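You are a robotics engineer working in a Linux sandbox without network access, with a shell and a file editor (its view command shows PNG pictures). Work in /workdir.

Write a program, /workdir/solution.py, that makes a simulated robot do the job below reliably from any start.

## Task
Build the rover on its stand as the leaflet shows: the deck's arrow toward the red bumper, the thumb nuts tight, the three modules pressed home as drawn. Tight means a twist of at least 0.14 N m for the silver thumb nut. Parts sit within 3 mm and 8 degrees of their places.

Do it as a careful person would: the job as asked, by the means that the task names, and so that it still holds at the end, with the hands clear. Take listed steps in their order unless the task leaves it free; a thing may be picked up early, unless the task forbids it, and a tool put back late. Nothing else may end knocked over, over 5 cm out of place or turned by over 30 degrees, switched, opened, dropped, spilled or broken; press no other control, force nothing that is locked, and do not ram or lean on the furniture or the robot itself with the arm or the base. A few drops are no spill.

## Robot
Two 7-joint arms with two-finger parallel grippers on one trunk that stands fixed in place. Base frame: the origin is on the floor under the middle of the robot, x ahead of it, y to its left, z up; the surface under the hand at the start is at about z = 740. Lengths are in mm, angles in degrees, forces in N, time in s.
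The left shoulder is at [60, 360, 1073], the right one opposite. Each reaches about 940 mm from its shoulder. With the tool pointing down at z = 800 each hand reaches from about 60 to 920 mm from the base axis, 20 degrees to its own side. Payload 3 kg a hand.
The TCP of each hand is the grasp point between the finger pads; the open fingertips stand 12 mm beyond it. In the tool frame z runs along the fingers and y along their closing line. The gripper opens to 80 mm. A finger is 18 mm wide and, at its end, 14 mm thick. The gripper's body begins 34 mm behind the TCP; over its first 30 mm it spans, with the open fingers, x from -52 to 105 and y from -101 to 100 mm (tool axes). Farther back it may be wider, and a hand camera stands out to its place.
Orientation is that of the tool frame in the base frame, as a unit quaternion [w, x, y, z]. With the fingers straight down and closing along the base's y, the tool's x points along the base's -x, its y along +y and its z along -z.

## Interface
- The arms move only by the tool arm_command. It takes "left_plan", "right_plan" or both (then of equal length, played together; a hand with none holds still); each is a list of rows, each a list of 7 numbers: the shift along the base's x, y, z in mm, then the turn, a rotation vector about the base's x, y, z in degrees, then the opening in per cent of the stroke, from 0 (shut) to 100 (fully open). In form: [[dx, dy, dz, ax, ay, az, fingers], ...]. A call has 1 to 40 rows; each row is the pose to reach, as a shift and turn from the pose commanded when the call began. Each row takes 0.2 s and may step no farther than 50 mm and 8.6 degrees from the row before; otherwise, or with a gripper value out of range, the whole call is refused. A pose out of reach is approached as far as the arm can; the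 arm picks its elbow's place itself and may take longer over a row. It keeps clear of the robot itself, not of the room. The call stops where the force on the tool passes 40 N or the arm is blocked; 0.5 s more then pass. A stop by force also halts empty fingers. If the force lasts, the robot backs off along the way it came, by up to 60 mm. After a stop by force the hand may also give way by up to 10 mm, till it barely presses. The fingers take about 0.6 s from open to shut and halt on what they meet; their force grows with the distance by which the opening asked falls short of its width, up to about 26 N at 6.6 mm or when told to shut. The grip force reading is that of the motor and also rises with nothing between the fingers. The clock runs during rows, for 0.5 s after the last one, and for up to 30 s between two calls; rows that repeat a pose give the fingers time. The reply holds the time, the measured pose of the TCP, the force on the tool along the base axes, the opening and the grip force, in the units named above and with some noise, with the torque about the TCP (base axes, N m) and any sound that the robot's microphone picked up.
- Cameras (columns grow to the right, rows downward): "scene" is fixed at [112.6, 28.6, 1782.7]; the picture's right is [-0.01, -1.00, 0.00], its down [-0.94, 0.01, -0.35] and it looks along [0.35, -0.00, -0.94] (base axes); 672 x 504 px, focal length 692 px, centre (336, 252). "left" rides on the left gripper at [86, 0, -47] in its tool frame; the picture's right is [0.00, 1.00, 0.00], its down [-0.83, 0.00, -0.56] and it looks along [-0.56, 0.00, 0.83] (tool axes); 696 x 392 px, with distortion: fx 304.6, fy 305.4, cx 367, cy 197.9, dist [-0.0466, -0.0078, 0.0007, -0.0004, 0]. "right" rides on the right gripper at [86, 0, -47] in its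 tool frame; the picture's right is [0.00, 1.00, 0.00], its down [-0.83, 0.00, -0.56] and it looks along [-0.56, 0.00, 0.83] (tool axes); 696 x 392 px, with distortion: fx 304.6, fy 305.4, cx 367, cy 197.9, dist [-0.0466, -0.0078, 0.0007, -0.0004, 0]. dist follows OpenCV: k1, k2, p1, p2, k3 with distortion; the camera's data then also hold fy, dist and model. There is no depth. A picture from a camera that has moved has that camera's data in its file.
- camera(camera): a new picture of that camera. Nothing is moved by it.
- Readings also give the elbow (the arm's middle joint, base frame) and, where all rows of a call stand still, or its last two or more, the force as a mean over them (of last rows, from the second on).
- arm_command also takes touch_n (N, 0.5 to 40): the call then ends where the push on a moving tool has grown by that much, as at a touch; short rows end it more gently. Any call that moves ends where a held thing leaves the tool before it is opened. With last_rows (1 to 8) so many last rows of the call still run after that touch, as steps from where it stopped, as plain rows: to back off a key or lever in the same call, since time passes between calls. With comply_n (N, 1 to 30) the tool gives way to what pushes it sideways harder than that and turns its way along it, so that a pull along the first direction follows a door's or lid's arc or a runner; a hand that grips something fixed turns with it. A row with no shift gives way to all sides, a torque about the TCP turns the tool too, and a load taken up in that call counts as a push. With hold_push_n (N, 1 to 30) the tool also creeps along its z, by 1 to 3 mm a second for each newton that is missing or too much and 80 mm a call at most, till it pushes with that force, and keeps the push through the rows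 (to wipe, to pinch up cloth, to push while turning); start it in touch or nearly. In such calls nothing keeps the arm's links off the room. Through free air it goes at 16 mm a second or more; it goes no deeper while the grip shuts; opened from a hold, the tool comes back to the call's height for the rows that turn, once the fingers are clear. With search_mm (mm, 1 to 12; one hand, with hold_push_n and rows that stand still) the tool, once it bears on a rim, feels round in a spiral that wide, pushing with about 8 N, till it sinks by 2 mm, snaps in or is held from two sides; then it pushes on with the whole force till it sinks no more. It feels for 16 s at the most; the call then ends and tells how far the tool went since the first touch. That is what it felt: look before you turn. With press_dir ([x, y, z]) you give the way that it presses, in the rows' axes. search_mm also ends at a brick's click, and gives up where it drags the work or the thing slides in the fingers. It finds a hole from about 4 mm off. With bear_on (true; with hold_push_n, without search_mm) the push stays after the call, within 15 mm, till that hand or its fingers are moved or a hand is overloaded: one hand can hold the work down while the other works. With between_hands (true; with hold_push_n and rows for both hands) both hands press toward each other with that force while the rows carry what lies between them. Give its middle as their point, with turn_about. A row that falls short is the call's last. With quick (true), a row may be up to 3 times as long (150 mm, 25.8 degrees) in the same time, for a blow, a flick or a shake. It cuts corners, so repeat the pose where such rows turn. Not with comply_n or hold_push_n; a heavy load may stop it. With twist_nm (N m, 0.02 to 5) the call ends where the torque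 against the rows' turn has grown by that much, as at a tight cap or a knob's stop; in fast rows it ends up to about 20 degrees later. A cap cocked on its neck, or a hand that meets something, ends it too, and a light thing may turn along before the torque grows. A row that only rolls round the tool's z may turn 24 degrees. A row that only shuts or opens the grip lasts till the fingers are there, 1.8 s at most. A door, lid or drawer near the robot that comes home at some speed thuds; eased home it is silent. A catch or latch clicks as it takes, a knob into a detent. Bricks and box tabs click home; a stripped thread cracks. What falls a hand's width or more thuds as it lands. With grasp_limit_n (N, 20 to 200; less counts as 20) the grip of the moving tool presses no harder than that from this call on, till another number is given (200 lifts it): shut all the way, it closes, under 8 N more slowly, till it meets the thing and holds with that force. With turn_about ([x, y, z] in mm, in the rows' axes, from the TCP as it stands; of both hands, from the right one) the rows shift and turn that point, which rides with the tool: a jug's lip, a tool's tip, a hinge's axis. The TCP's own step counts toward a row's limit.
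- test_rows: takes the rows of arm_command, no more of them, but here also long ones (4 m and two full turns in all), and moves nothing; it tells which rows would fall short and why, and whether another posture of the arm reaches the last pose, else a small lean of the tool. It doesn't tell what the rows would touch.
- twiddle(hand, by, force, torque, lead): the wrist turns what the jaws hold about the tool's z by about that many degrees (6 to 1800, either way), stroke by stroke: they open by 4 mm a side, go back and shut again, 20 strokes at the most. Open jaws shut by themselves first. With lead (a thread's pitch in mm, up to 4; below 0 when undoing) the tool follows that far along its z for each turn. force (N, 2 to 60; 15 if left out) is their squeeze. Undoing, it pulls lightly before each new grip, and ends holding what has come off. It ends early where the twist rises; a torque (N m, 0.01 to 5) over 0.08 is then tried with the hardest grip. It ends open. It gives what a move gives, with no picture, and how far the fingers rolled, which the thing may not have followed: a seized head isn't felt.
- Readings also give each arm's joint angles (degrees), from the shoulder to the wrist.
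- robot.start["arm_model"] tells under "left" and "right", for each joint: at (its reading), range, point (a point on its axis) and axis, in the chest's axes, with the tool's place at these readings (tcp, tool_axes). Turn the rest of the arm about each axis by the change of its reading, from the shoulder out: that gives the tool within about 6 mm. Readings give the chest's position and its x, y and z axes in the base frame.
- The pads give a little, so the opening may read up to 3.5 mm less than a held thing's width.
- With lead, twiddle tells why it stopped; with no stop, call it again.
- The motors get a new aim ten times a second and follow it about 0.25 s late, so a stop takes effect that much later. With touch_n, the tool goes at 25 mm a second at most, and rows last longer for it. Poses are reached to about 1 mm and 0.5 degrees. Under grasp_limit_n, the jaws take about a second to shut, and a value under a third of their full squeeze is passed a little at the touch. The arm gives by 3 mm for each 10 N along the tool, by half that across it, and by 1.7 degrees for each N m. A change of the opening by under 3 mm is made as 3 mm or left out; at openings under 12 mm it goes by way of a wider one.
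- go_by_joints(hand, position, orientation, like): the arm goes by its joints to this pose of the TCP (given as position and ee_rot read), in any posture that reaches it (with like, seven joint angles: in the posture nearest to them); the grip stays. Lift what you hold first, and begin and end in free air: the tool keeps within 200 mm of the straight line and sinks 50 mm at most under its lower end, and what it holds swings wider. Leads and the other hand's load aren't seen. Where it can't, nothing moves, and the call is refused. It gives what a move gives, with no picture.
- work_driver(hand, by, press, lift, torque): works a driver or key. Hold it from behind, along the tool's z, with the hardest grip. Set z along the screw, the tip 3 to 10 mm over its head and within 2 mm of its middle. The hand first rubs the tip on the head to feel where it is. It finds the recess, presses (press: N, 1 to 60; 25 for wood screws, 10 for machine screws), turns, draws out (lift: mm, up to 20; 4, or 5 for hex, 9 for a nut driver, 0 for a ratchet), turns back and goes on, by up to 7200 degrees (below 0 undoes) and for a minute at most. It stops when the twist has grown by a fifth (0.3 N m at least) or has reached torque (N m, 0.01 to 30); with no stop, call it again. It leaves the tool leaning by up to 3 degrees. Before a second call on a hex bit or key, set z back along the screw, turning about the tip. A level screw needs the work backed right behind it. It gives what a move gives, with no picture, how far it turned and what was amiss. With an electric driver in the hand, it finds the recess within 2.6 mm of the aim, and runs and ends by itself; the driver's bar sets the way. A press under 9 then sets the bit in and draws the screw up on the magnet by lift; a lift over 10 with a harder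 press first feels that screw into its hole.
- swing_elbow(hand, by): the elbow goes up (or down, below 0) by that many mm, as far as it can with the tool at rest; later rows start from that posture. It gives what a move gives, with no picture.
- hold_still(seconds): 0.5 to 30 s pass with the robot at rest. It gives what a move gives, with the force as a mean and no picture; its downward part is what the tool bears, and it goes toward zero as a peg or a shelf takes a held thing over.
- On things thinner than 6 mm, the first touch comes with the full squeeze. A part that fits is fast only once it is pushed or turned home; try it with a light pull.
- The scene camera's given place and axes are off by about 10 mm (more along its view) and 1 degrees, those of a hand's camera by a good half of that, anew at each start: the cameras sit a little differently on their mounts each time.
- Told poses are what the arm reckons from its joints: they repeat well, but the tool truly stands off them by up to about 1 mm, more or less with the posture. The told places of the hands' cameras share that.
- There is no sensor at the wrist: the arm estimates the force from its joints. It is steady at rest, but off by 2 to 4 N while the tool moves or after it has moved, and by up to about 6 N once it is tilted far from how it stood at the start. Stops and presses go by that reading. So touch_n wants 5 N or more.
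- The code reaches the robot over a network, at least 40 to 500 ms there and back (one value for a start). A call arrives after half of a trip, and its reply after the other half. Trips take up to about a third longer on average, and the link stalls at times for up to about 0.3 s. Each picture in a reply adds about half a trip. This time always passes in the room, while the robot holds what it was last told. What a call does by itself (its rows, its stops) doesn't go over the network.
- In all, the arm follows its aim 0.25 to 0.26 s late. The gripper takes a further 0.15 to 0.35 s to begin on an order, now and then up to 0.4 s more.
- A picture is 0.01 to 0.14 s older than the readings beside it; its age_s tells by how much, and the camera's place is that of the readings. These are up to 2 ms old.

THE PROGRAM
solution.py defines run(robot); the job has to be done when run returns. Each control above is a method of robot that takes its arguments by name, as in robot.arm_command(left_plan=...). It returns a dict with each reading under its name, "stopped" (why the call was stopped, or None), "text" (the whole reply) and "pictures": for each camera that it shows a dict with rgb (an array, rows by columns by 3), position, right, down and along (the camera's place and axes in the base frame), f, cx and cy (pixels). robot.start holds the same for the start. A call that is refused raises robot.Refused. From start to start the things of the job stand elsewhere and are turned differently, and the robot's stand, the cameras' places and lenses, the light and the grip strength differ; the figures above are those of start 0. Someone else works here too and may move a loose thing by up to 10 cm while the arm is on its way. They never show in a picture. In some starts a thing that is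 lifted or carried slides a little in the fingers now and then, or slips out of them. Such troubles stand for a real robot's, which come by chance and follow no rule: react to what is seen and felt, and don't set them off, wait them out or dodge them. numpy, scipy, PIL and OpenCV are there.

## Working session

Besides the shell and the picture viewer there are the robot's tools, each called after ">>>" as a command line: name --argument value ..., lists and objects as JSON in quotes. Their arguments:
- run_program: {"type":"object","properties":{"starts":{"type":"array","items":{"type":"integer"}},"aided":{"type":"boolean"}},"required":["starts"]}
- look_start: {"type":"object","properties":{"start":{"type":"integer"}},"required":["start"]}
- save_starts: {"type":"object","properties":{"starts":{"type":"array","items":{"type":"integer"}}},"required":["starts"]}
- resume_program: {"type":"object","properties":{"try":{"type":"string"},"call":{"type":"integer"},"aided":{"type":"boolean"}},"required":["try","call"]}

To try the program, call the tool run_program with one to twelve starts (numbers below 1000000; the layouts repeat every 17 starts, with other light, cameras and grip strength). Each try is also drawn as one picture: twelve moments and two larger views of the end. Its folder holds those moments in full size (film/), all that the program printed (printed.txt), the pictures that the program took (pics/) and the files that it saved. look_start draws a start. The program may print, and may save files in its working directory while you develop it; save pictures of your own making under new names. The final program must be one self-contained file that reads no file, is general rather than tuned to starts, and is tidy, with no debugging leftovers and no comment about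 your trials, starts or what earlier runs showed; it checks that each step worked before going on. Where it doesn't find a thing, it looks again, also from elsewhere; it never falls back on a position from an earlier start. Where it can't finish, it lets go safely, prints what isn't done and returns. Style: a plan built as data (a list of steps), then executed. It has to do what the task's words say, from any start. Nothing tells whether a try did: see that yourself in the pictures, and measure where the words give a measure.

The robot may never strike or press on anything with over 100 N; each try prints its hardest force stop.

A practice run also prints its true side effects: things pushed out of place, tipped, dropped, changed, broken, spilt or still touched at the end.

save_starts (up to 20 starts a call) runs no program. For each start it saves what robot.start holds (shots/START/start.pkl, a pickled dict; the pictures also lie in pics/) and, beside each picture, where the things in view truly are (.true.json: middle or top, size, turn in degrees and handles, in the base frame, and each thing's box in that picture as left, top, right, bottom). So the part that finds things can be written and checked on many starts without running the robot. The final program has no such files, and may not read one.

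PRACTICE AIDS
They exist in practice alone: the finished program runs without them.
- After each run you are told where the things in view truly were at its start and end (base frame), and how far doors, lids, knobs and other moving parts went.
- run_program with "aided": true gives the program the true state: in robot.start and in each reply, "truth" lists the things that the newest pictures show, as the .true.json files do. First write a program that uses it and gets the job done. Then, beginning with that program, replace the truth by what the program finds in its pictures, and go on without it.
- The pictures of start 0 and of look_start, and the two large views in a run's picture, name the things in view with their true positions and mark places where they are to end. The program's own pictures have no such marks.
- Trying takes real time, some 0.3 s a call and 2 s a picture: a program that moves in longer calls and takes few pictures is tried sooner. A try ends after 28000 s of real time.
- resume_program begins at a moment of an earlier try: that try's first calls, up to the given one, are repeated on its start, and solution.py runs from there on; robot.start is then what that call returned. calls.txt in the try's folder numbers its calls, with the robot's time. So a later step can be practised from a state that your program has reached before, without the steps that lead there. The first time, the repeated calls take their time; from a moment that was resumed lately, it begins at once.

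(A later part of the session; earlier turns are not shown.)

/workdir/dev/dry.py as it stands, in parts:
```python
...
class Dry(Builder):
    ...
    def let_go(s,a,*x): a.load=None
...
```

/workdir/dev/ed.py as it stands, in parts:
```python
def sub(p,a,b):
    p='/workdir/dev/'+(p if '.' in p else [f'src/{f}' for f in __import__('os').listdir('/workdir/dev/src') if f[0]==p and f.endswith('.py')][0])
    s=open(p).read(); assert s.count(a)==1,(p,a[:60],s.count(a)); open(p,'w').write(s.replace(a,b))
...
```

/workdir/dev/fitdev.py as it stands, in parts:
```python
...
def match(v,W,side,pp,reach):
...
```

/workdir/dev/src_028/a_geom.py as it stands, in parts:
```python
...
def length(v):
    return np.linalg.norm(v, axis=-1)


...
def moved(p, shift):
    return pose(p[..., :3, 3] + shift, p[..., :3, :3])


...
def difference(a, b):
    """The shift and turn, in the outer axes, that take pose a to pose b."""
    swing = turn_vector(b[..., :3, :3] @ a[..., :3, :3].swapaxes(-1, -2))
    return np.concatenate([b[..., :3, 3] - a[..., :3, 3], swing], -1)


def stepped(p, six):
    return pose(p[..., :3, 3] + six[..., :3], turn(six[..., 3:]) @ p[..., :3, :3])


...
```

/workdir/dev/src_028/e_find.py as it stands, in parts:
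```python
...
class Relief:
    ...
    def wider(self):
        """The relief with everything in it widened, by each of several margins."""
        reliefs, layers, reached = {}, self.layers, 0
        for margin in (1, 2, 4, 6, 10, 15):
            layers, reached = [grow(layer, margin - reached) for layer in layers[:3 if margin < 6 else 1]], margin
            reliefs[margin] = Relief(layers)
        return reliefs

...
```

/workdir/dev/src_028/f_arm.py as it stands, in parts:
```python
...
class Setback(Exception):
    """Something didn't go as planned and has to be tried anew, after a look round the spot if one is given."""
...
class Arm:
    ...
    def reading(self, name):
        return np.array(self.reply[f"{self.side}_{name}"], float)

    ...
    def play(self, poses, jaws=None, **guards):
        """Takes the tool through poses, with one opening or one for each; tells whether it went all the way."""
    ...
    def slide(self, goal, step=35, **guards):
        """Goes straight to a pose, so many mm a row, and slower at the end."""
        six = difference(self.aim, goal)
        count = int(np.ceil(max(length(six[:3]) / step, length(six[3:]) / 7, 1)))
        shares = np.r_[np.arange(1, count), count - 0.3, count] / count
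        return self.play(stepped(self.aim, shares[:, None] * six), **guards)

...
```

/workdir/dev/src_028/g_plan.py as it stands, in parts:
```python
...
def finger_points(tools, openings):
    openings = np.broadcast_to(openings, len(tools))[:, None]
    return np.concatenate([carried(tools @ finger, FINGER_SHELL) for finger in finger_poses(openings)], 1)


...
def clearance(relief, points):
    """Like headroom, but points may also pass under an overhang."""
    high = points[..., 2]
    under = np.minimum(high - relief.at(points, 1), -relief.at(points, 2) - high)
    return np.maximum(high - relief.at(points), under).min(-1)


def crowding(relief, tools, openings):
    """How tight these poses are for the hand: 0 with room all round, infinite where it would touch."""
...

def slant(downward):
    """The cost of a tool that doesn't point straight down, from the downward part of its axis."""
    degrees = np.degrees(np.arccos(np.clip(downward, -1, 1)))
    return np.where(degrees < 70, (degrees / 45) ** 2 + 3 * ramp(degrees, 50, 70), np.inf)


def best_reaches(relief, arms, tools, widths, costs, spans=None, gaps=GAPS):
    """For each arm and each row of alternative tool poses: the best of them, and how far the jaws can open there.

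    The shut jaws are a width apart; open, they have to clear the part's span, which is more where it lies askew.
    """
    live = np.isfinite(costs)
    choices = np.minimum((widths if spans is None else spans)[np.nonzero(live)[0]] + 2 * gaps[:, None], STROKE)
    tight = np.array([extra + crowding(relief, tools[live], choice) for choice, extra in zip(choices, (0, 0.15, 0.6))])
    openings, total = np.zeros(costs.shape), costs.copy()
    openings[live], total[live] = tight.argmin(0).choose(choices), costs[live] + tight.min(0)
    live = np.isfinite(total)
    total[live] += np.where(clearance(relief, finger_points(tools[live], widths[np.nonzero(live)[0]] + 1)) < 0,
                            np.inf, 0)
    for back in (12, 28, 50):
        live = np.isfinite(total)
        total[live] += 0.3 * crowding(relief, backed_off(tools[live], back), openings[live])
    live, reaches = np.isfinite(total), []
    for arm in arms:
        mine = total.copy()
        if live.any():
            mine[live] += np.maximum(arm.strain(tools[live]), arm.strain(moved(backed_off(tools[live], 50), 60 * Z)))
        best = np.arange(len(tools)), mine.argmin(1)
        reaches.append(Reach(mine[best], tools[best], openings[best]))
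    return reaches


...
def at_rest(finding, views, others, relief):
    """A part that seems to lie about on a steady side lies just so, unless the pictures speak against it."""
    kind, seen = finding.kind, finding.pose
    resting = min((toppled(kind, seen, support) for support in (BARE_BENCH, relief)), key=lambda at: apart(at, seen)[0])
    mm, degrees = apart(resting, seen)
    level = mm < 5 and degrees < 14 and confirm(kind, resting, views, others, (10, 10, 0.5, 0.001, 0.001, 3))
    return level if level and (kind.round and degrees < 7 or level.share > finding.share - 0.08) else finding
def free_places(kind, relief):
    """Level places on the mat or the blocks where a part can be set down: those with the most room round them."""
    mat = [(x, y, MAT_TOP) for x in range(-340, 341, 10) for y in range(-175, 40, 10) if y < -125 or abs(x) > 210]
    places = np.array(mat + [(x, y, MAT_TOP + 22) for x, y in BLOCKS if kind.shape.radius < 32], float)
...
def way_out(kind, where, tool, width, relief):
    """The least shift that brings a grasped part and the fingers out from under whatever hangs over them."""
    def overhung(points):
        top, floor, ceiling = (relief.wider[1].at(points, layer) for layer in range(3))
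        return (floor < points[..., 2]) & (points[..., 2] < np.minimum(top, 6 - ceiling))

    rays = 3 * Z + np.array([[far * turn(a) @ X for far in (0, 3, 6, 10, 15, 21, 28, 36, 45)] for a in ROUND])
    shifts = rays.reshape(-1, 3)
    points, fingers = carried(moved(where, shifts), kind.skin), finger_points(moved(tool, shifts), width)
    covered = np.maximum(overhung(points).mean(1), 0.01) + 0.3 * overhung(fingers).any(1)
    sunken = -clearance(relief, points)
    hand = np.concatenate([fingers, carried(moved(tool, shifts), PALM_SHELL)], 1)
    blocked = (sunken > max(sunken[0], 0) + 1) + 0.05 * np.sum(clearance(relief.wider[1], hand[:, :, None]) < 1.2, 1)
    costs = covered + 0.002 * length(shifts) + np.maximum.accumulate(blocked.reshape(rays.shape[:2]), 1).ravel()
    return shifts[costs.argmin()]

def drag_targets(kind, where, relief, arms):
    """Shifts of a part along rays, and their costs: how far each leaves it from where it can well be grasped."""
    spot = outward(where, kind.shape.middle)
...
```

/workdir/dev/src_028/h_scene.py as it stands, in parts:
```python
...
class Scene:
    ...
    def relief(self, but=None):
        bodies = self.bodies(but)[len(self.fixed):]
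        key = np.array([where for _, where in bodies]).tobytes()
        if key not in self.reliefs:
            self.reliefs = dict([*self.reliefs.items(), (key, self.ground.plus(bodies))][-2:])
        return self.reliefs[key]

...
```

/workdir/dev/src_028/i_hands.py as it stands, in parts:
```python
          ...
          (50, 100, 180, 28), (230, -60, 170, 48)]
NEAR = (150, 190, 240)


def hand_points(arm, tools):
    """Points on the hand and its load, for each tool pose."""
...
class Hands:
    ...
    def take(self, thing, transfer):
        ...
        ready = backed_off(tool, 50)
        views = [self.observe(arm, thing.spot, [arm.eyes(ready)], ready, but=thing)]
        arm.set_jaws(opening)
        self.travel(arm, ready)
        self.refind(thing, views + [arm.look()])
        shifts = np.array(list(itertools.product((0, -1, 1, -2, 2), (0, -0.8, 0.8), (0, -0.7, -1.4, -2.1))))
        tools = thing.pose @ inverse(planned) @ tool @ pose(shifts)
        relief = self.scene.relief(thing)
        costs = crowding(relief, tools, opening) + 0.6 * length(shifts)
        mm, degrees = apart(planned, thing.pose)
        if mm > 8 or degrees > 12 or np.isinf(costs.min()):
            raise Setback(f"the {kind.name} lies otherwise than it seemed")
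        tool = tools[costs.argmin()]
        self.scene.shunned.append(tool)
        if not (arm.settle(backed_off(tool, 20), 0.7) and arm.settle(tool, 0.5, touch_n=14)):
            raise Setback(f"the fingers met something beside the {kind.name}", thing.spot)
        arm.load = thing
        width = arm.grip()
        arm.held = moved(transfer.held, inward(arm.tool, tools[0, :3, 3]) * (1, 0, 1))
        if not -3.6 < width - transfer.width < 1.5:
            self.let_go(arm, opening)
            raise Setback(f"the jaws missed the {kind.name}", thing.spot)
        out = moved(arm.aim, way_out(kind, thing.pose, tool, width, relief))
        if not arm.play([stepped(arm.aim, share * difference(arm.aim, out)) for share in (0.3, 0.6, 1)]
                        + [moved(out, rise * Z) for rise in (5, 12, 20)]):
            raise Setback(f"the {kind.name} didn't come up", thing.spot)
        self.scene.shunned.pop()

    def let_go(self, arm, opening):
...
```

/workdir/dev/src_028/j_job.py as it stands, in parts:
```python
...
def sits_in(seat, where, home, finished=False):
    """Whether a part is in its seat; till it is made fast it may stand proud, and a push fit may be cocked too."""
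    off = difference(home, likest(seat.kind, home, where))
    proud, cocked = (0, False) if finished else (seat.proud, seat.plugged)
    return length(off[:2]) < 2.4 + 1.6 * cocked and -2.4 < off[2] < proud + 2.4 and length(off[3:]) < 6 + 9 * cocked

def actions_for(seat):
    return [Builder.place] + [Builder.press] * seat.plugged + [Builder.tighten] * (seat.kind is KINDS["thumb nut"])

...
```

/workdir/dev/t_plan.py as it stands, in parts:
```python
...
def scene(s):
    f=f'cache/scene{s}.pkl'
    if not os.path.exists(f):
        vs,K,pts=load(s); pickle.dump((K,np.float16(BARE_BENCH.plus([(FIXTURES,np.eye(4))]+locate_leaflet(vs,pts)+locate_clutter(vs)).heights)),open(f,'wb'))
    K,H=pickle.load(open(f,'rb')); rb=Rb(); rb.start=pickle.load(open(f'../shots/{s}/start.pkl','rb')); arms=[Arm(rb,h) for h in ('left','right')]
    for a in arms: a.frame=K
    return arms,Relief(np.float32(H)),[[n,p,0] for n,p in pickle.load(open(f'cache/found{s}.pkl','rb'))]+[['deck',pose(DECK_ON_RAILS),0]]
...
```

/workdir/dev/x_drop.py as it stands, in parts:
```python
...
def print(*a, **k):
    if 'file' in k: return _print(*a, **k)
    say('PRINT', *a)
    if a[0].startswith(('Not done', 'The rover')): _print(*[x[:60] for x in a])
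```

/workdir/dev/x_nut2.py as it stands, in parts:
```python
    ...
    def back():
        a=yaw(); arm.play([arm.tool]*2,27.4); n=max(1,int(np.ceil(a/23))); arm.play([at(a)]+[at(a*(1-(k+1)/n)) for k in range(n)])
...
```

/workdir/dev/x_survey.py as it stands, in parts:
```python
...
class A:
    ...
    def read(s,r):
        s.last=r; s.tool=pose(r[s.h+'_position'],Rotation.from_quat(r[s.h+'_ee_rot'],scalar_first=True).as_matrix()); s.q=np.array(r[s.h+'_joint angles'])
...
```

```bash
cd /workdir/dev; cat src/e_find.py
```

```text
# ---------------------------------------------------------------- finding parts

RANDOM = np.random.default_rng(0)
PATCH, MAT_BRIGHTNESS = 96, 115
Patch = namedtuple("Patch", "view camera gains doubled shown")
Finding = namedtuple("Finding", "score share kind pose")


def aimed_patch(view, spot, radius, others):
    """A small picture aimed at a spot: what speaks for each paint, and for edges, beyond what known bodies explain."""
    far, axes = length(spot - view.eye), view.pose[:3, :3] @ turn_onto(Z, inward(view.pose, spot))
    focal, middle = 22 * far / radius, (PATCH - 1) / 2
    steps = (np.arange(PATCH) - middle) / focal
    rays = unit(np.dstack([*np.meshgrid(steps, steps), np.ones((PATCH, PATCH))])) @ axes.T
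    uv = view.project(view.eye + far * rays)
    image = sample(blur(view.balanced, max(0.6, 0.5 * view.focal[0] / focal)), uv)
    depth, behind = (a.reshape(PATCH, PATCH) for a in cast(others, view.eye, rays.reshape(-1, 3)))
    backed, shaded = (np.isfinite(s.cast(view.eye, rays.reshape(-1, 3))[0]).reshape(PATCH, PATCH)
                      for s in (BENCH, SHADE))
    backed &= ~shaded | np.isfinite(depth)
    shown = view.shows(uv) & (depth > far - 0.3 * radius)
    maps = paints(image)
    gains = (maps - np.where(backed, np.take_along_axis(maps, behind[None], 0), 0.8)) * shown
    power, direction = slopes(image)
    known = cv2.morphologyEx(np.uint8(behind + np.isfinite(depth)), cv2.MORPH_GRADIENT, np.ones((3, 3))) > 0
    doubled = direction / (power + 3 * np.sqrt(power) + 2) * shown * np.where(known, 0.3, 1)
    camera = np.array([[focal, 0, middle], [0, focal, middle], Z]) @ inverse(pose(view.eye, axes))[:3]
    return Patch(view, camera, gains, doubled,
                 shown[PATCH // 2 - 12:PATCH // 2 + 12, PATCH // 2 - 12:PATCH // 2 + 12].mean())


def score_poses(kind, poses, patches, sigma):
    """How well the pictures speak for a part in each of these poses."""
    edges, tangents, faces, colours, drawn, telling = kind.sketches
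    total = np.zeros(len(poses))
    for patch in patches:
        sight = np.einsum("nji,nj->ni", poses[:, :3, :3], patch.view.eye - poses[:, :3, 3]) - kind.shape.middle
        k = np.argmax(sight @ SIGHTS.T, 1)
        camera = np.float32(patch.camera @ poses)
        e, f = (camera[..., :3] @ points[k] + camera[..., 3:] for points in (edges, faces))
        t = camera[..., :3] @ tangents[k]
        e, f = e[:, :2] / e[:, 2:], f[:, :2] / f[:, 2:]
        u, v = (t[:, :2] - e * t[:, 2:]).swapaxes(0, 1)
        met = nearest(blur(patch.doubled.real, sigma) + 1j * blur(patch.doubled.imag, sigma), e.swapaxes(1, 2))
        total += drawn[k] * np.mean((met.real * (v * v - u * u) - 2 * met.imag * u * v) / (u * u + v * v + 1e-6), 1)
        gains = np.array([blur(gain, sigma) for gain in patch.gains])
        total += telling[k] * nearest(gains, f.swapaxes(1, 2), colours[k]).mean(1)
    return total / (sum(patch.shown for patch in patches) + 0.1)


def best_views(views, spot, radius, others, count):
    """Near views of a spot that little hides, from directions as different as may be."""
    worth = []
    for view in views:
        probes = spot + 0.6 * radius * directions(14)
        bare = cast(others, view.eye, unit(probes - view.eye))[0] > length(spot - view.eye) - 0.3 * radius
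        worth.append(ramp(np.mean(bare & view.shows(view.project(probes))), 0.3, 1) / length(spot - view.eye) ** 2)
    worth, sights, chosen = np.array(worth), np.array([view.eye - spot for view in views]), []
    while len(chosen) < count and worth.max() > 0:
        chosen.append(worth.argmax())
        worth *= ramp(angle(sights, sights[chosen[-1]]), 1, 45)
    return [brightened(views[k], spot, radius, others) for k in chosen]


def brightened(view, spot, radius, others):
    """The view, made brighter as far as the surroundings of a spot lie in shade."""
    around = spot + np.concatenate([far * radius * turn(np.array(ROUND)) @ X for far in (1.2, 1.6)])
    if spot[2] < PLATE_TOP:
        around[:, 2] = BARE_BENCH.at(around)
        around = around[(around[:, 2] > -1) & np.isinf(cast(others, view.eye, unit(around - view.eye))[0])]
    uv, view = view.project(around), copy.copy(view)
    if view.shows(uv).sum() > 10:
        level = np.percentile(sample(view.balanced, uv[None, view.shows(uv)]).max(-1), 60)
        view.gain = view.gain * np.float32(np.clip(MAT_BRIGHTNESS / level, 1, 2.5))
    return view


def unlike(kind, a, b):
    """How far poses b are from pose a, in mm and degrees, where the part's symmetry is granted."""
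    if not kind.round:
        turned = np.min([apart(a @ alike, b)[1] for alike in kind.alike], 0)
    else:
        turned = np.min([angle(s * a[:3, 2], b[..., :3, 2]) for s in np.unique(np.rint(kind.alike[:, 2, 2]))], 0)
    return length(b[..., :3, 3] - a[:3, 3]), turned


def likest(kind, a, b):
    """Of the poses that look like b, the one that is nearest to a."""
    if kind.round:
        axis = max((s * b[:3, 2] for s in np.rint(kind.alike[:, 2, 2])), key=a[:3, 2].dot)
        return pose(b[:3, 3], turn_onto(a[:3, 2], axis) @ a[:3, :3])
    return min(b @ kind.alike, key=lambda other: apart(a, other)[1])


def shaken(kind, poses, mm, degrees):
    """Poses shifted, and turned about the part's middle, by chance."""
    six = RANDOM.normal(size=(len(poses), 6)) * np.repeat([mm, degrees], 3) * RANDOM.uniform(0.2, 1.2, (len(poses), 1))
    return poses @ pose(kind.shape.middle) @ pose(six[:, :3], turn(six[:, 3:])) @ pose(-kind.shape.middle)


def resting_poses(kind, spot, spread, relief, count=5000):
    """Poses in which a part may lie near a spot."""
    upright = np.array([turn_onto(rest, Z) for rest in kind.rests])
    tilts = RANDOM.normal(size=(count, 3)) * RANDOM.choice([0, 0, 12, 30], (count, 1))
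    chosen = (len(upright) * RANDOM.random(count) ** 1.7).astype(int)
    axes = turn(RANDOM.uniform(0, 360, (count, 1)) * Z) @ turn(tilts) @ upright[chosen]
    poses = pose(spot + RANDOM.normal(size=(count, 3)) * spread - axes @ kind.shape.middle, axes)
    corners = carried(poses, kind.corners)
    ground = np.where(RANDOM.random((count, 1)) < 0.5, relief.at(corners), BARE_BENCH.at(corners))
    return moved(poses, (np.maximum(ground, 0) - corners[..., 2]).max(1)[:, None] * Z)


def search(kind, spot, guesses, views, others):
    """The pose of a part near a spot that the pictures speak most for."""
    radius = kind.shape.radius
    views = best_views(views, spot, min(radius, 40), others, 4)
    patches = [aimed_patch(view, spot, radius, others) for view in views]

    def leaders(poses, sigma, count):
        scores, kept = score_poses(kind, poses, patches, sigma), []
        poses = poses[np.argsort(-scores)[:20 * count]]
        while len(poses) and len(kept) < count:
            kept.append(poses[0])
            mm, degrees = unlike(kind, poses[0], poses)
            poses = poses[(mm > 0.25 * radius) | (degrees > 25)]
        return np.array(kept)

    def climb(poses, sigma, sizes):
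        for size in sizes:
            brood = shaken(kind, np.repeat(poses, 50, 0), size * radius, 90 * size)
            brood[::50] = poses
            scores = score_poses(kind, brood, patches, sigma).reshape(-1, 50)
            poses = brood[50 * np.arange(len(poses)) + scores.argmax(1)]
        return poses

    poses = leaders(climb(leaders(guesses, 1.8, 20), 1.2, (0.12, 0.09, 0.06)), 1, 4)
    if score_poses(kind, poses, patches, 0.6).max() < 0.3:
        return Finding(0, 0, kind, poses[0])
    over = (pose(kind.shape.middle) @ pose(axes=turn([180 * X, 180 * Y, 180 * Z, 90 * Z, -90 * Z]))
            @ pose(-kind.shape.middle))
    poses = leaders(climb(np.concatenate([poses, poses[0] @ over]), 0.7, (0.08, 0.06, 0.04, 0.03, 0.02)), 0.6, 3)
    fits = [fit(kind.shape, start, views, others, (2, 5), (2.5, 1.5)) for start in poses]
    scores = score_poses(kind, np.array([where for where, _ in fits]), patches, 0.6)
    return max((Finding(score, share, kind, where) for score, (where, share) in zip(scores, fits)),
               key=lambda finding: finding.score + 0.5 * finding.share)


def sunk(kind, where, others):
    """The share of a part that would lie deep within the bench or other bodies."""
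    points = outward(where, kind.skin)
    return np.any([shape.distance(inward(at, points)) < -2.5 for shape, at in [(BENCH, np.eye(4)), *others]], 0).mean()


def identify(spot, kinds, views, others, relief):
    """Which of these kinds of part lies at a spot, and how; None if none does."""
    patches = [aimed_patch(view, spot, 14, others) for view in best_views(views, spot, 14, others, 3)]
    if not patches:
        return None
    present = np.mean([np.maximum(patch.gains, 0).mean((1, 2)) for patch in patches], 0)
    findings = []
    for kind in kinds:
        tints = np.intersect1d(kind.shape.paint, (BLUE, YELLOW, GREEN, RED, ORANGE))
        if len(tints) and present[tints].sum() < 0.02:
            continue
        findings.append(search(kind, spot, resting_poses(kind, spot, 3 + 0.2 * kind.shape.radius, relief),
                               views, others))
        for _ in range(2):
            if findings[-1].score > 0.6 and findings[-1].share < 0.68 and not kind.round:
                middle = outward(findings[-1].pose, kind.shape.middle)
                findings.append(search(kind, middle, resting_poses(kind, middle, 2.5, relief), views, others))
        if findings[-1].score > 1 and findings[-1].share > 0.68 and not kind.round:
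            break
    findings = [finding for finding in findings if sunk(finding.kind, finding.pose, others) < 0.15]
    best = max(filter(credible, findings), key=merit, default=None)
    return best if best and max(finding.score for finding in findings) < best.score + 0.4 else None


def confirm(kind, where, views, others, doubt=(3, 6)):
    """The finding that comes of fitting a part where it is thought to be; None where no picture shows the place."""
    spot, radius = outward(where, kind.shape.middle), kind.shape.radius
    views = best_views(views, spot, min(radius, 30), others, 4)
    if not views:
        return None
    where, share = fit(kind.shape, where, views, others, doubt, (5, 2.5, 1.5))
    patches = [aimed_patch(view, spot, radius, others) for view in views]
    return Finding(score_poses(kind, where[None], patches, 0.6)[0], share, kind, where)


def fit_held(kind, held, view, others):
    """How a part sits in the fingers; as one picture tells little of depth, a shift or tilt needs good evidence."""
    slides = (0, 2, -2, 4, -4, 6, 8)
    fits = [fit(kind.shape, moved(held, far * Z), [view], others, (0.2, 0.5, 1, 0.4, 0.6, 0.4), (5, 3, 2))
            for far in slides]
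    firm, share = fits[np.argmax([share - 0.03 * (abs(at - held)[2, 3] + bool(far))
                                  for far, (at, share) in zip(slides, fits)])]
    free, better = fit(kind.shape, firm, [view], others, (3, 0.5, 3, 3, 10, 0.5), (16, 11, 7, 4, 3, 2))
    deeper = abs(length(free[:3, 3] - view.eye) - length(firm[:3, 3] - view.eye))
    doubt = 0.07 + 0.045 * min(deeper, 4) + kind.round * min(0.03 + 0.015 * apart(firm, free)[1], 0.15)
    return free if better > share + doubt else firm


def merit(finding):
    return finding.share + 0.3 * finding.score


def plausible(finding):
    """Whether a finding is good enough where just that part is expected."""
    return finding.score > 0.1 and finding.share > 0.5


def credible(finding):
    """Whether a finding is good enough by itself."""
    pale, plain_to_see = finding.kind.shape.paint[0] <= METAL, finding.score > 0.7 and not finding.kind.round
    least = 0.34 - 0.12 * ramp(finding.share, 0.72, 0.82) if pale else 0.62
    return finding.score > least and finding.share > (0.5 if plain_to_see else 0.62)


class Relief:
    """The workplace in cells of a millimetre, and the tool poses that have come to grief in it.

    Its layers hold the top of each cell, and the floor and the negative ceiling of the space under an overhang.
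    """

    ORIGIN, SIZE = np.array([-600, -250]), (1300, 620)

    def __init__(self, layers=None, shunned=()):
        self.layers = layers or [np.full(self.SIZE[::-1], -200, np.float32)] * 3
        self.shunned = shunned

    def at(self, points, layer=0):
        return nearest(self.layers[layer], points[..., :2] - self.ORIGIN)

    @cached_property
    def wider(self):
        """The relief with everything in it widened, by each of several margins."""
        reliefs, layers, reached = {}, self.layers, 0
        for margin in (1, 2, 4, 6, 10, 15):
            layers, reached = [grow(layer, margin - reached) for layer in layers[:3 if margin < 6 else 1]], margin
            reliefs[margin] = Relief(layers)
        return reliefs

    def plus(self, bodies):
        tops, floors, ceilings = (layer.copy() for layer in self.layers)
        for shape, where in bodies:
            corners = outward(where, list(itertools.product(*zip(shape.low, shape.high))))[:, :2] - self.ORIGIN
            (left, near), (right, far) = np.clip([corners.min(0), corners.max(0) + 2], 0, self.SIZE).astype(int)
            rows, cols = (grid.ravel() for grid in np.mgrid[near:far, left:right])
            for k in range(0, len(rows), 20000):
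                cells, hits = (rows[k:k + 20000], cols[k:k + 20000]), []
                for eye in np.r_[corners.mean(0) + self.ORIGIN, 0] + np.outer((1e6, -1e6), Z):
                    rays = unit(np.c_[np.transpose(cells[::-1]) + self.ORIGIN, 0 * cells[0]] - eye)
                    hits.append(eye[2] + rays[:, 2] * cast([(shape, where)], eye, rays)[0])
                top, bottom = hits
                aloft = bottom > floors[cells] + 12
                tops[cells] = np.maximum(tops[cells], top)
                floors[cells] = np.maximum(floors[cells], np.where(aloft & (top > MAT_TOP + 1), -np.inf, top))
                ceilings[cells] = np.maximum(ceilings[cells], np.where(top > floors[cells] + 1, 3 - bottom, -np.inf))
        return Relief([tops, floors, ceilings], self.shunned)


BARE_BENCH = Relief().plus([(BENCH, np.eye(4))])


def odd_spots(views, bodies, centre, radius):
    """Places, the plainest first, where the pictures agree on something that the known bodies don't explain."""
    low, high = TABLE.centre - TABLE.half + (30, 3, 0), TABLE.centre + TABLE.half - (40, 230, 0)
    low, high = np.maximum(low, centre - radius), np.minimum(high, centre + radius)
    if (high - low)[:2].min() < 10:
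        return []
    grid = np.stack(np.meshgrid(np.arange(low[0], high[0], 4), np.arange(low[1], high[1], 4), (5, 13, 22, 32)), -1)
    ground = BARE_BENCH.plus(bodies).at(grid)
    grid[..., 2] += np.where(ndimage.minimum_filter(ground, (7, 7, 1)) > 20,
                             np.minimum(ground, 80), BARE_BENCH.at(grid))
    votes, weights = 0, 0.3
    for view in views:
        uv = view.project(grid)
        weight = (view.shows(uv) * (1 - nearest(view.cover(bodies, 5), uv))
                  * np.minimum(250 / length(grid - view.eye), 1.1) ** 4)
        votes, weights = votes + weight * nearest(view.busy, uv / 2), weights + weight
    odd = ndimage.gaussian_filter(votes / weights, (1.2, 1.2, 0))
    odd += 0.5 * ndimage.gaussian_filter(odd, (3, 3, 0))
    peaks = (odd == ndimage.maximum_filter(odd, (7, 7, 9))) & (odd > 0.4)
    return list(grid[peaks][np.argsort(-odd[peaks])])


def locate_leaflet(views, points):
    """The slanted board behind the mat: its plane from the points seen on it, its ends from their brightness."""
    points = points[(points[:, 1] > 130) & (points[:, 2] > 8) & (abs(points[:, 0]) < 450)]
    most, board = 12, None
    for yaw, slope in itertools.product(range(-20, 21), range(35, 76, 5)):
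        axes = turn(yaw * Z) @ turn(slope * X)
        local = points @ axes
        level = np.median(local[:, 2]) if len(points) else 0
        flat = local[abs(local[:, 2] - level) < 2.5]
        if len(flat) > most:
            middle = np.percentile(flat[:, 0], (2, 98)).mean(), 160 - level / np.tan(np.radians(slope)), level
            most, board = len(flat), pose(axes @ middle, axes)
    if board is None:
        return []
    strip = outward(board, np.dstack(np.meshgrid(np.arange(-300, 300), np.arange(-150, -70, 2), 0)))
    total, count = 0, 1e-3
    for view in views:
        uv = view.project(strip)
        total, count = total + view.shows(uv) * sample(view.balanced, uv).mean(2), count + view.shows(uv)
    rise = np.gradient(ndimage.gaussian_filter1d((total / count).mean(0), 1.5))
    return [(LEAFLET,
             board @ pose((np.argmax(rise[:-LEAFLET_WIDTH] - rise[LEAFLET_WIDTH:]) + LEAFLET_WIDTH / 2 - 300) * X))]


def locate_clutter(views):
    """Large coloured things that lie on the table beside the mat."""
    cell = 10
    low, high = TABLE.centre - TABLE.half, TABLE.centre + TABLE.half
    grid = np.dstack(np.meshgrid(np.arange(low[0], high[0], cell), np.arange(low[1], 400, cell), 15.0))
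    votes, count = 0, 0.1
    for view in views:
        uv = view.project(grid)
        colours = sample(view.balanced, uv)
        votes, count = votes + view.shows(uv) * (colours.min(2) < 0.55 * colours.max(2)), count + view.shows(uv)
    labels, _ = ndimage.label((votes / count > 0.6) & (BARE_BENCH.at(grid) < 1))
    large = (labels > 0) & (np.bincount(labels.ravel())[labels] > 120)
    strips = [grid[run][:, 0] for run in ndimage.find_objects(ndimage.label(large, [(0, 1, 0)] * 3)[0])]
    solids = [box(MIXED, (2 * cell, cell * (len(strip) + 1), 50), strip.mean(0)) for strip in strips]
    return [(Shape(solids, step=20), np.eye(4))] if solids else []
```

```bash
cd /workdir/dev; cat > liftstat.py <<'E'
import re,glob,sys,numpy as np
rows=[]
for f in sorted(glob.glob('/workdir/runs/0%s_start*/log.txt'%sys.argv[1])):
    L=open(f).read().split('\n'); name=None; prev=None
    for l in L:
        if ' TAKE ' in l: name=l.split(' TAKE ')[1].split(' (')[0]; prev=None
        m=re.match(r'#(\d+)\s+\. arm (.) (\d+) (\[.*?\]) F (\[.*?\]) M (\[.*?\]) op ([\d.-]+) ([\d.-]+)',l)
        if m and name:
            n,p,F,op,g=int(m[3]),np.array(eval(m[4])),np.array(eval(m[5])),float(m[7]),float(m[8])
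            if prev and prev[0]==2 and prev[4]>15 and n==6 and g>15: rows.append((f.split('/')[3],m[1],name,*(F-prev[2]),F[2],(p-prev[1])[2])); name=None
            prev=(n,p,F,op,g)
A=np.array([r[3:] for r in rows]); print(len(rows))
for k in sorted({r[2] for r in rows}):
    a=A[[r[2]==k for r in rows]]; print(k,len(a),'dFz',np.percentile(a[:,2],[0,1,10,50,90,100]).round(1),'Fz',np.percentile(a[:,3],[0,1,50,100]).round(1),'rise',np.percentile(a[:,4],[0,1,50,100]).round(1))
for r in sorted(rows,key=lambda r:r[6])[:14]: print(r[:3],np.round(r[3:],1))
E
python liftstat.py '[12]?'
```

```text
1403
battery 77 dFz [-7.4 -5.6 -4.  -2.1 -0.3  0.5] Fz [-3.9 -3.9 -1.8  1.1] rise [22.  22.  22.9 23.5]
controller 97 dFz [-4.8 -4.3 -2.6 -1.   0.4  2.1] Fz [-3.4 -3.3 -0.5  1.8] rise [21.1 22.  22.9 23.7]
deck 63 dFz [-5.1 -5.1 -4.  -2.  -0.5  2.1] Fz [-5.  -4.1 -1.2  2. ] rise [22.  22.  22.9 23.8]
motor driver 91 dFz [-5.2 -5.1 -3.  -1.2  0.2  1.6] Fz [-4.2 -3.1 -0.5  2.2] rise [20.8 22.  22.9 23.7]
range sensor 115 dFz [-7.1 -3.7 -2.8 -1.3  0.1  2.4] Fz [-8.8 -4.5 -0.8  5.2] rise [21.7 22.1 22.9 23.9]
spacer 305 dFz [-5.8 -4.5 -2.9 -1.1  0.5  1.8] Fz [-5.1 -3.7 -0.6  2.7] rise [21.6 21.9 22.9 24.3]
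thumb nut 325 dFz [-6.7 -5.  -2.9 -1.1  0.2  2.5] Fz [-4.3 -3.5 -0.6  3.2] rise [20.3 21.9 22.9 23.9]
wheel drive 330 dFz [-12.6  -4.9  -3.2  -1.6  -0.2   2.4] Fz [-11.   -4.   -1.3   3.8] rise [14.8 21.9 22.9 24. ]
('015_start7', '1342', 'wheel drive') [ -8.    7.9 -12.6 -11.   14.8]
('015_start17', '1326', 'range sensor') [-1.6  1.7 -7.1 -8.8 22.1]
('026_start213', '217', 'wheel drive') [ 1.  -1.1 -4.9 -5.4 22.7]
('027_start244', '547', 'spacer') [-0.1  0.1 -3.5 -5.1 22.8]
('015_start13', '541', 'deck') [-2.   0.  -5.1 -5.  23.8]
('026_start220', '1108', 'range sensor') [-1.5 -0.2 -2.3 -4.5 23.1]
('018_start13', '149', 'thumb nut') [ 1.4 -0.7 -3.1 -4.3 23.3]
('023_start13', '312', 'wheel drive') [ 2.  -0.9 -2.5 -4.3 22.7]
('015_start4', '1166', 'motor driver') [-1.   1.4 -5.2 -4.2 20.8]
('024_start109', '330', 'spacer') [ 1.2 -0.6 -3.8 -4.2 23.2]
('024_start13', '1018', 'range sensor') [-0.5  0.8 -1.5 -4.2 22.8]
('026_start209', '1007', 'range sensor') [ 0.2 -1.6 -1.9 -4.1 22.7]
('026_start220', '147', 'wheel drive') [ 0.  -2.6 -3.  -4.  23.2]
('027_start249', '236', 'wheel drive') [ 0.6  0.6 -4.9 -4.  23.2]
```

```bash
cd /workdir/dev; (python dry.py "range(0,17,2)" > /tmp/dry_old_a.txt 2>&1 &  python dry.py "range(1,17,2)" > /tmp/dry_old_b.txt 2>&1 & sleep 12) ; python - <<'E'
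from ed import *
sub('g','''def slant(downward):''','''def pinching(relief, tools, widths):
    """The risk that jaws which shut to these widths catch more than their part; infinite where they would."""
    pads = finger_points(tools, widths + 1)
    return (np.where(clearance(relief, pads) < 0, np.inf, 0) + 2.0 * (clearance(relief.wider[2], pads) < 0.5)
            + 0.3 * (clearance(relief.wider[4], pads) < 0.5))


def slant(downward):''')
sub('g','''    total[live] += np.where(clearance(relief, finger_points(tools[live], widths[np.nonzero(live)[0]] + 1)) < 0,
                            np.inf, 0)
''','''    total[live] += pinching(relief, tools[live], widths[np.nonzero(live)[0]])
''')
sub('g','''else finding
def free_places''','''else finding


def free_places''')
sub('g','''    return shifts[costs.argmin()]

def drag_targets''','''    return shifts[costs.argmin()]


def drag_targets''')
sub('j','''< 6 + 9 * cocked

def actions_for''','''< 6 + 9 * cocked


def actions_for''')
sub('i','''costs = crowding(relief, tools, opening) + 0.6 * length(shifts)''','''costs = crowding(relief, tools, opening) + pinching(relief, tools, transfer.width) + 0.6 * length(shifts)''')
sub('i','''        out = moved(arm.aim, way_out(kind, thing.pose, tool, width, relief))
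        if not arm.play([stepped(arm.aim, share * difference(arm.aim, out)) for share in (0.3, 0.6, 1)]
                        + [moved(out, rise * Z) for rise in (5, 12, 20)]):
            raise Setback(f"the {kind.name} didn't come up", thing.spot)
        self.scene.shunned.pop()
''','''        self.lift(arm, way_out(kind, thing.pose, tool, width, relief), opening)
        self.scene.shunned.pop()

    def lift(self, arm, shift, opening):
        """Draws the load out and up, and weighs it on the way: where more than the part comes along, it is put back."""
        thing, start, out = arm.load, arm.aim, moved(arm.aim, shift)
        for poses in (moved(start, np.array([0.3 * shift, 0.6 * shift, shift, shift + 5 * Z])),
                      moved(out, np.outer((12, 20), Z))):
            if not arm.play(poses):
                raise Setback(f"the {thing.kind.name} didn't come up", thing.spot)
            if arm.reading("wrist_force")[2] < -HEAVIEST_PART:
                arm.slide(out, 3)
                arm.slide(start, 3)
                self.let_go(arm, opening)
                raise Setback(f"something came up with the {thing.kind.name}", thing.spot)
''')
sub('i','''NEAR = (150, 190, 240)
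''','''NEAR = (150, 190, 240)
# The most that the wrist reads under the weight of a part, the reading's error included.
HEAVIEST_PART = 7
''')
E
cat dry.py | head -60; grep -n "def moved" -A6 src/a_geom.py; cat lint.py
```

```text
"""dry run of the whole plan with perfect perception; dry.py layouts [seed] [p_drop]"""
from lib import *
import lib
class Rb: Refused=Refused
def layout(s):
    f=f'cache/fixed{s}.pkl'
    if not os.path.exists(f):
        vs,K,pts=load(s); pickle.dump((K,[([tuple(x) for x in sh.solids],sh.step,p) for sh,p in locate_leaflet(vs,pts)+locate_clutter(vs)]),open(f,'wb'))
    K,fx=pickle.load(open(f,'rb')); rb=Rb(); rb.start=pickle.load(open(f'../shots/{s}/start.pkl','rb')); b=Dry(rb)
    for a in b.arms: a.frame=K; a.look=lambda:None
    b.scene=Scene([(Shape([Solid(*x) for x in sh],st),p) for sh,st,p in fx])
    b.scene.things=[Thing(KINDS[n],p) for n,p in pickle.load(open(f'cache/found{s}.pkl','rb'))+[('deck',pose(DECK_ON_RAILS))]]
    if b.scene.missing(): b.scene.things.append(Thing(KINDS['range sensor'],pose((342,-95,29))))
    b.out=[]; return b
def scatter(b,t,c,r,rng,anyrest=True):
    R=b.scene.relief(t); k=t.kind
    for _ in range(300):
        ax=turn(rng.uniform(0,360)*Z)@(turn_onto(k.steady_rests[int(len(k.steady_rests)*rng.random()**1.5)],Z) if anyrest else toppled(k,t.pose,R)[:3,:3])
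        p=pose(c+r*rng.uniform(.2,1)*turn(rng.uniform(0,360)*Z)@X,ax); p=lowered(k,p,BARE_BENCH); pts=outward(p,k.skin)
        if clearance(R,pts)>-.5 and BARE_BENCH.at(pts).min()>-1: return p
    return t.pose
class Dry(Builder):
    drops=0
    def take(s,t,tr):
        s.working=tr.arm; tr.arm.load=t; tr.arm.held=tr.held; s.last=f"{t.kind.name[:3]}({t.pose[0,3]:.0f},{t.pose[1,3]:.0f},t{angle(t.pose[:3,2],Z):.0f}) {tr.arm.side[0]}{tr.cost:.1f} {angle(tr.pick.tool[:3,2],-Z):.0f}/{angle(tr.put.tool[:3,2],-Z):.0f}"; s.cost=tr.cost
    def set_down(s,a,put):
        t=a.load; a.load=None; t.pose=toppled(t.kind,put.tool@a.held,s.scene.relief(t)); s.out.append(f'[{s.last} t{angle(t.pose[:3,2],Z):.0f}]')
    def drag(s,t):
        w=best_drag(t.kind,t.pose,s.scene.relief(t),s.by_turn())
        s.out.append(f"DRAG {t.kind.name[:3]}{fmt(t.pose)} {w and w.shift.round()}")
        if w: t.pose=moved(t.pose,w.shift)
        return bool(w)
    def travel(s,a,*x):
        if s.cost>3.5: s.out.append(s.last)
        if s.rng.random()<s.drops and a.load.kind.name!='deck':
            t=a.load; a.load=None; t.pose=scatter(s,t,x[0][:3,3],90,s.rng); s.out.append(f'DROP{fmt(t.pose)}'); raise Setback('drop')
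    def let_go(s,a,*x): a.load=None
    def tighten(s,seat): pass
    def press(s,seat): pass
    sign_off=review=plug_in=lower_in=ease=approve=inspect=find_kit=find_parts=lambda *a:None
if __name__=='__main__':
  for s in eval(sys.argv[1]):
    b=layout(s); t0=time.time(); seed=int(sys.argv[2]) if len(sys.argv)>2 else 0; b.rng=np.random.default_rng(seed*100+s); b.drops=float(sys.argv[3]) if len(sys.argv)>3 else 0
    if seed:
        for t in b.scene.things[:]:
            if t.kind.name!='deck' and b.rng.random()<.5: t.pose=scatter(b,t,t.pose[:3,3],100,b.rng,b.rng.random()<.3)
    lib.print=lambda *a:None
    for st in PLAN:
        if not attempt(b,st._replace(action=getattr(Dry,st.action.__name__),tries=3)): b.out.append('FAILED '+st.name+str([fmt(t.pose) for t in b.scene.loose(st.arguments[0].kind)])); break
    print(s,f'{time.time()-t0:.0f}s','; '.join(b.out),flush=True)
69:def moved(p, shift):
70-    return pose(p[..., :3, 3] + shift, p[..., :3, :3])
71-
72-
73-def at_height(p, height):
74-    return moved(p, (height - p[2, 3]) * Z)
75-
import ast,re,collections,builtins
src=open('/workdir/solution.py').read(); tree=ast.parse(src)
for i,l in enumerate(src.splitlines(),1):
    if len(l)>120: print('long',i,len(l),end='; ')
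print()
words=collections.Counter(re.findall(r'[A-Za-z_]\w*',src))
loads=collections.Counter([n.id for n in ast.walk(tree) if isinstance(n,ast.Name) and isinstance(n.ctx,ast.Load)]+[n.attr for n in ast.walk(tree) if isinstance(n,ast.Attribute) and isinstance(n.ctx,ast.Load)])
for n in ast.walk(tree):
    if isinstance(n,(ast.FunctionDef,ast.ClassDef)) and not loads[n.name] and not n.name.startswith('__'): print('unused def',n.name)
    if isinstance(n,(ast.Import,ast.ImportFrom)):
        for a in n.names:
            if not loads[a.asname or a.name]: print('unused import',a.name)
    if isinstance(n,ast.Attribute) and isinstance(n.ctx,ast.Store) and not loads[n.attr]: print('unused attr',n.attr)
G=set(dir(builtins))
for n in tree.body:
    if isinstance(n,(ast.FunctionDef,ast.ClassDef)): G.add(n.name)
    elif isinstance(n,(ast.Import,ast.ImportFrom)): G|={a.asname or a.name for a in n.names}
    elif isinstance(n,ast.Assign):
        for t in n.targets:
            for m in ast.walk(t):
                if isinstance(m,ast.Name):
                    G.add(m.id)
                    if not loads[m.id]: print('unused global',m.id)
def funcs(body):
    for n in body:
        if isinstance(n,ast.FunctionDef): yield n
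        elif isinstance(n,ast.ClassDef): yield from funcs(n.body)
for f in funcs(tree.body):
    st={n.id for n in ast.walk(f) if isinstance(n,ast.Name) and isinstance(n.ctx,ast.Store)}|{a.arg for n in ast.walk(f) if isinstance(n,ast.arguments) for a in n.args+[x for x in (n.vararg,n.kwarg) if x]}|{n.name for n in ast.walk(f) if isinstance(n,ast.FunctionDef) and n is not f}|{n.name for n in ast.walk(f) if isinstance(n,ast.ExceptHandler) and n.name}
    ld={n.id for n in ast.walk(f) if isinstance(n,ast.Name) and isinstance(n.ctx,ast.Load)}
    if st-ld-{'_','self'}: print('unused local',f.name,st-ld-{'_','self'})
    if ld-st-G: print('UNDEFINED',f.name,ld-st-G)
```

```bash
cd /workdir/runs; for s in 241 242 244 249 251 254; do echo "== $s"; grep -E "DROP|PRINT|DRAG|stopped" 027_start$s/log.txt | grep -v "test drop" | cut -c1-135 | awk '{k=$0; sub(/^#[0-9]+/,"",k); if(k!=p)print; p=k}' | tail -13; done
```

```text
== 241
#1172   NOTE ["stopped in row 8 (right hand): the force on the tool changed by as much as was asked; the commanded pose now lies on the
#1174 DRAG deck True (148.2,42.8,50.7 t154) (148.2,42.8,50.7 t154)
#1334   NOTE ["stopped in row 7 (right hand): the force on the tool changed by as much as was asked; the commanded pose now lies on the
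#1336 DRAG deck True (148.4,42.7,50.8 t154) (148.4,42.7,50.8 t154)
#1502 DRAG deck True (148.3,42.8,50.8 t154) (166.5,110.4,50.8 t154)
#1648 PRINT place the deck: the motor driver isn't where it was
#1838 DROP thumb nut (-2.5,-61.0,150.8 t0)
#2491 PRINT place the controller: the controller didn't go into its socket
#2853 PRINT place the controller: the controller sits badly in the fingers
#3056   NOTE ['stopped in row 1 (right hand): the force on the tool passed its limit at 42 N (the readings are from after the stop); th
#3071 PRINT place the controller: the controller isn't where it was
#3207 PRINT place the controller: no controller lies where a hand can take it
#3767 PRINT Not done: place the controller, press the controller, place the motor driver, press the motor driver, place the range senso
== 242
#112 PRINT make room round the chassis: the spacer lies otherwise than it seemed
#142 DROP spacer (-17.8,-63.3,121.2 t83)
#337 DROP wheel drive (18.4,-2.0,141.3 t4)
#476 PRINT place the front right wheel drive: no wheel drive lies where a hand can take it
#1469 PRINT Not done: place the front right wheel drive, place the battery, place the rear left spacer, place the front left spacer, pl
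== 244
#116 DROP controller (55.1,3.1,131.8 t30)
#255 DROP wheel drive (-94.0,26.3,111.7 t0)
#549 DROP spacer (3.1,-26.2,128.6 t0)
#740 PRINT place the front right spacer: no spacer lies where a hand can take it
#2112 PRINT Not done: place the front right spacer, check the parts under the deck, place the deck, place the rear left thumb nut, tigh
== 249
#278 DROP battery (-49.7,-35.7,126.9 t4)
#483 DROP spacer (76.0,-87.8,120.4 t4)
#563 DROP spacer (237.8,22.1,121.6 t1)
#800 PRINT place the front right spacer: no spacer lies where a hand can take it
#2098 PRINT Not done: place the front right spacer, check the parts under the deck, place the deck, place the rear left thumb nut, tigh
== 251
#160   NOTE ['stopped in row 1 (right hand): the held thing left the tool; the commanded pose is now the measured one']
#160 PRINT place the front left wheel drive: the right hand didn't get all the way (stopped in row 1 (right hand): the held thing left 
#268 DROP wheel drive (-256.8,-89.5,145.3 t22)
#409 PRINT place the front right wheel drive: no wheel drive lies where a hand can take it
#1667 PRINT Not done: place the front right wheel drive, place the battery, place the rear left spacer, place the front left spacer, pl
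== 254
#149 DROP wheel drive (-182.3,62.8,152.5 t25)
#224 DROP wheel drive (-94.1,-28.4,102.0 t9)
#294 PRINT place the front right wheel drive: the wheel drive lies otherwise than it seemed
#397 DROP battery (-45.8,-45.0,126.6 t0)
#439 DROP battery (-51.7,-78.7,136.6 t148)
#687 DROP spacer (72.7,15.5,128.4 t0)
#868 DROP spacer (44.1,33.8,120.8 t0)
#1114 PRINT place the front right spacer: no spacer lies where a hand can take it
#2326 PRINT Not done: place the front right spacer, check the parts under the deck, place the deck, place the rear left thumb nut, tigh
```

```bash
cd /workdir/dev; for x in "242 337 420" "244 549 640" "249 563 700" "254 868 960"; do set -- $x; echo "== $1"; ./L 27/$1 $2 $3 | grep -E "identify|look|TAKE|heard" | sed 's/  */ /g' | cut -c1-90 | head -24 | tr '\n' ';'; echo; done; cat vw.py; cat src/c_view.py | sed -n 1,110p
```

```text
== 242
#344 look;#347 look;#350 look;#353 look;#356 look;#359 look;#362 look;#365 look;#368 look;#371 look;#374 look;#377 look;#380 look;#383 look;#386 look;#389 look;#392 look;#395 look;#398 look;#401 look;#406 look;#409 look;#412 look;#415 look;
== 244
#556 look;#559 look;#562 look;#565 look;#568 look;#571 look;#574 look;#577 look;#577 identify [-106.8 79.8 13. ] None;#577 identify [-106.8 79.8 13. ] None;#577 identify [-106.8 79.8 13. ] None;#582 look;#587 look;#592 look;#595 look;#598 look;#601 look;#604 look;#607 look;#610 look;#613 look;#616 look;#619 look;#622 look;
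== 249
#570 look;#573 look;#576 look;#579 look;#582 look;#585 look;#588 look;#591 look;#591 identify [ 224. -107.9 30. ] None;#591 identify [164. 68.1 13. ] None;#591 identify [236. 92.1 22. ] None;#591 identify [ 224. -107.9 30. ] None;#591 identify [164. 68.1 13. ] None;#591 identify [236. 92.1 22. ] None;#591 identify [ 224. -107.9 30. ] None;#591 identify [164. 68.1 13. ] None;#591 identify [236. 92.1 22. ] None;#594 look;#597 look;#600 look;#603 look;#606 look;#609 look;#612 look;
== 254
#875 look;#878 look;#881 look;#884 look;#887 look;#890 look;#893 look;#896 look;#900 look;#903 look;#906 look;#909 look;#912 look;#915 look;#919 look;#922 look;#925 look;#928 look;#931 look;#934 look;#937 look;#940 look;#943 look;#946 look;
# vw.py size cols  run/start:call[,call..][:x,y,z,half | :load,half]
from lib import *
size=int(sys.argv[1]); ims=[]
for a in sys.argv[3:]:
    a=a.split(':')
    for n in a[1].split(','):
        v=getview(a[0],min(viewnums(a[0]),key=lambda k:abs(k-int(n)))); B=[(KINDS[k].shape,p) for k,p in v.things]
        if len(a)<3: ims.append(cv2.resize(v.rgb,(size,size*392//696),interpolation=cv2.INTER_AREA)); continue
        w=a[2].split(','); c=outward(v.things[v.d['load']][1],B[v.d['load']][0].middle) if w[0]=='load' else np.array(w[:3],float)
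        ims.append(crop(v,c,float(w[-1]),[] if len(a)>3 else [b for b in B if length(b[1][:3,3]-c)<120]+[(FIXTURES,np.eye(4))],size))
        cv2.putText(ims[-1],n,(3,14),0,.5,(0,255,0))
save('a',ims,int(sys.argv[2]))


# ---------------------------------------------------------------- pictures

def sample(image, uv, smooth=cv2.INTER_LINEAR):
    """Values of an image at a table of pixel places."""
    return cv2.remap(image, uv.astype(np.float32), None, smooth, borderMode=cv2.BORDER_REPLICATE)


def nearest(maps, uv, layers=0):
    """Values of a map, or of a stack of maps, at the nearest pixels."""
    high, wide = maps.shape[-2:]
    cols, rows = np.clip(uv[..., 0] + 0.5, 0, wide - 1).astype(int), np.clip(uv[..., 1] + 0.5, 0, high - 1).astype(int)
    return maps.ravel()[(layers * high + rows) * wide + cols]


def blur(image, sigma):
    return cv2.GaussianBlur(np.asarray(image, np.float32), (0, 0), sigma)


def grow(image, radius):
    return cv2.dilate(image, cv2.getStructuringElement(cv2.MORPH_ELLIPSE, (2 * radius + 1,) * 2))


def paints(image):
    """For each paint, how well each pixel of a balanced picture agrees with it, from 0 to 1."""
    hue, colour, bright = cv2.split(cv2.cvtColor(np.asarray(image, np.float32), cv2.COLOR_RGB2HSV))

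    def tint(middle, wide, least):
        near = ramp(abs((hue - middle + 180) % 360 - 180), wide + 4, wide - 4)
        return near * ramp(colour, least, least + 0.15) * ramp(colour * bright, 80 * least, 140 * least)

    maps = {BLUE: tint(238, 28, 0.2), YELLOW: tint(56, 13, 0.5), GREEN: tint(135, 35, 0.25),
            RED: tint(358, 20, 0.3), ORANGE: tint(31, 12, 0.4)}
    plain = 1 - np.max(list(maps.values()), axis=0)
    maps[DARK] = ramp(bright, 105, 60) * plain
    maps[PALE] = maps[WHITE] = maps[METAL] = ramp(bright, 50, 95) * plain
    maps[MIXED] = 1 - np.maximum(maps[BLUE], 0.7 * maps[PALE])
    return np.array([maps[k] for k in sorted(maps)], np.float32)


def slopes(image):
    """The structure tensor of a colour picture: its trace, and its direction as a complex number."""
    across, down = (cv2.Sobel(image, cv2.CV_32F, a, 1 - a, scale=1 / 8) for a in (1, 0))
    return np.mean(across ** 2 + down ** 2, 2), np.mean((across + 1j * down) ** 2, 2)


def camera_pose(picture):
    axes = Rotation.from_matrix(np.c_[picture["right"], picture["down"], picture["along"]])
    return pose(picture["position"], axes.as_matrix())


class View:
    """A picture of a hand camera, with the poses of the camera and of the tool."""

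    def __init__(self, picture, mount, opening):
        self.rgb, self.opening = picture["rgb"], opening
        self.size = np.array(self.rgb.shape[1::-1])
        self.focal = np.array([picture["f"], picture.get("fy", picture["f"])])
        self.principal = np.array([picture["cx"], picture["cy"]])
        self.dist = np.array(picture.get("dist", np.zeros(5)), float)
        self.pose = self.told = camera_pose(picture)
        self.tool = self.told_tool = self.told @ inverse(mount)
        pixels = self.rgb[::4, ::4].reshape(-1, 3) + 1.0
        pale = (pixels.min(1) > 0.55 * pixels.max(1)) & (pixels.max(1) > 0.5 * np.percentile(pixels.max(1), 80))
        self.gain = np.float32(COLOURS[PALE, 0] / np.median(pixels[pale] if pale.any() else pixels, axis=0))

    def placed(self, frame, correction):
        """Gives the poses in another frame, the camera's with its calibration."""
        self.pose, self.tool = inverse(frame) @ self.told @ correction, inverse(frame) @ self.told_tool
        self.__dict__.pop("fingers", None)
        return self

    @property
    def eye(self):
        return self.pose[:3, 3]

    @property
    def balanced(self):
        """The picture scaled so that its pale parts are a middling grey."""
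        return self.rgb * self.gain

    def project(self, points):
        c = inward(self.pose, points)
        depth = np.maximum(c[..., 2], 1)
        x, y = c[..., 0] / depth, c[..., 1] / depth
        k1, k2, p1, p2, k3 = self.dist
        r2 = np.minimum(x * x + y * y, 3.2)
        gain = 1 + r2 * (k1 + r2 * (k2 + r2 * k3)) + np.clip(2 * p1 * y + 2 * p2 * x, -0.1, 0.1)
        return np.stack([x * gain + p2 * r2, y * gain + p1 * r2], -1) * self.focal + self.principal

    def rays(self, uv):
        """Unit rays of pixels, in the camera's axes."""
        matrix = np.r_[np.c_[np.diag(self.focal), self.principal], [Z]]
        flat = cv2.undistortPointsIter(np.array(uv, float).reshape(-1, 1, 2), matrix, self.dist, None, None,
                                       (cv2.TERM_CRITERIA_COUNT, 20, 0)).reshape(-1, 2)
        return unit(np.c_[flat, np.ones(len(flat))])

    def cover(self, bodies, margin):
        """A mask of the pixels that show these bodies, each a shape with its pose."""
        mask = np.zeros(self.rgb.shape[:2], np.uint8)
        for shape, where in bodies:
            for rim in shape.rims:
                points = outward(where, rim)
                points = points[inward(self.pose, points)[:, 2] > 15]
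                if len(points):
                    cv2.fillConvexPoly(mask, cv2.convexHull(np.rint(self.project(points)).astype(np.int32)), 1)
        return grow(mask, margin)

    @cached_property
```

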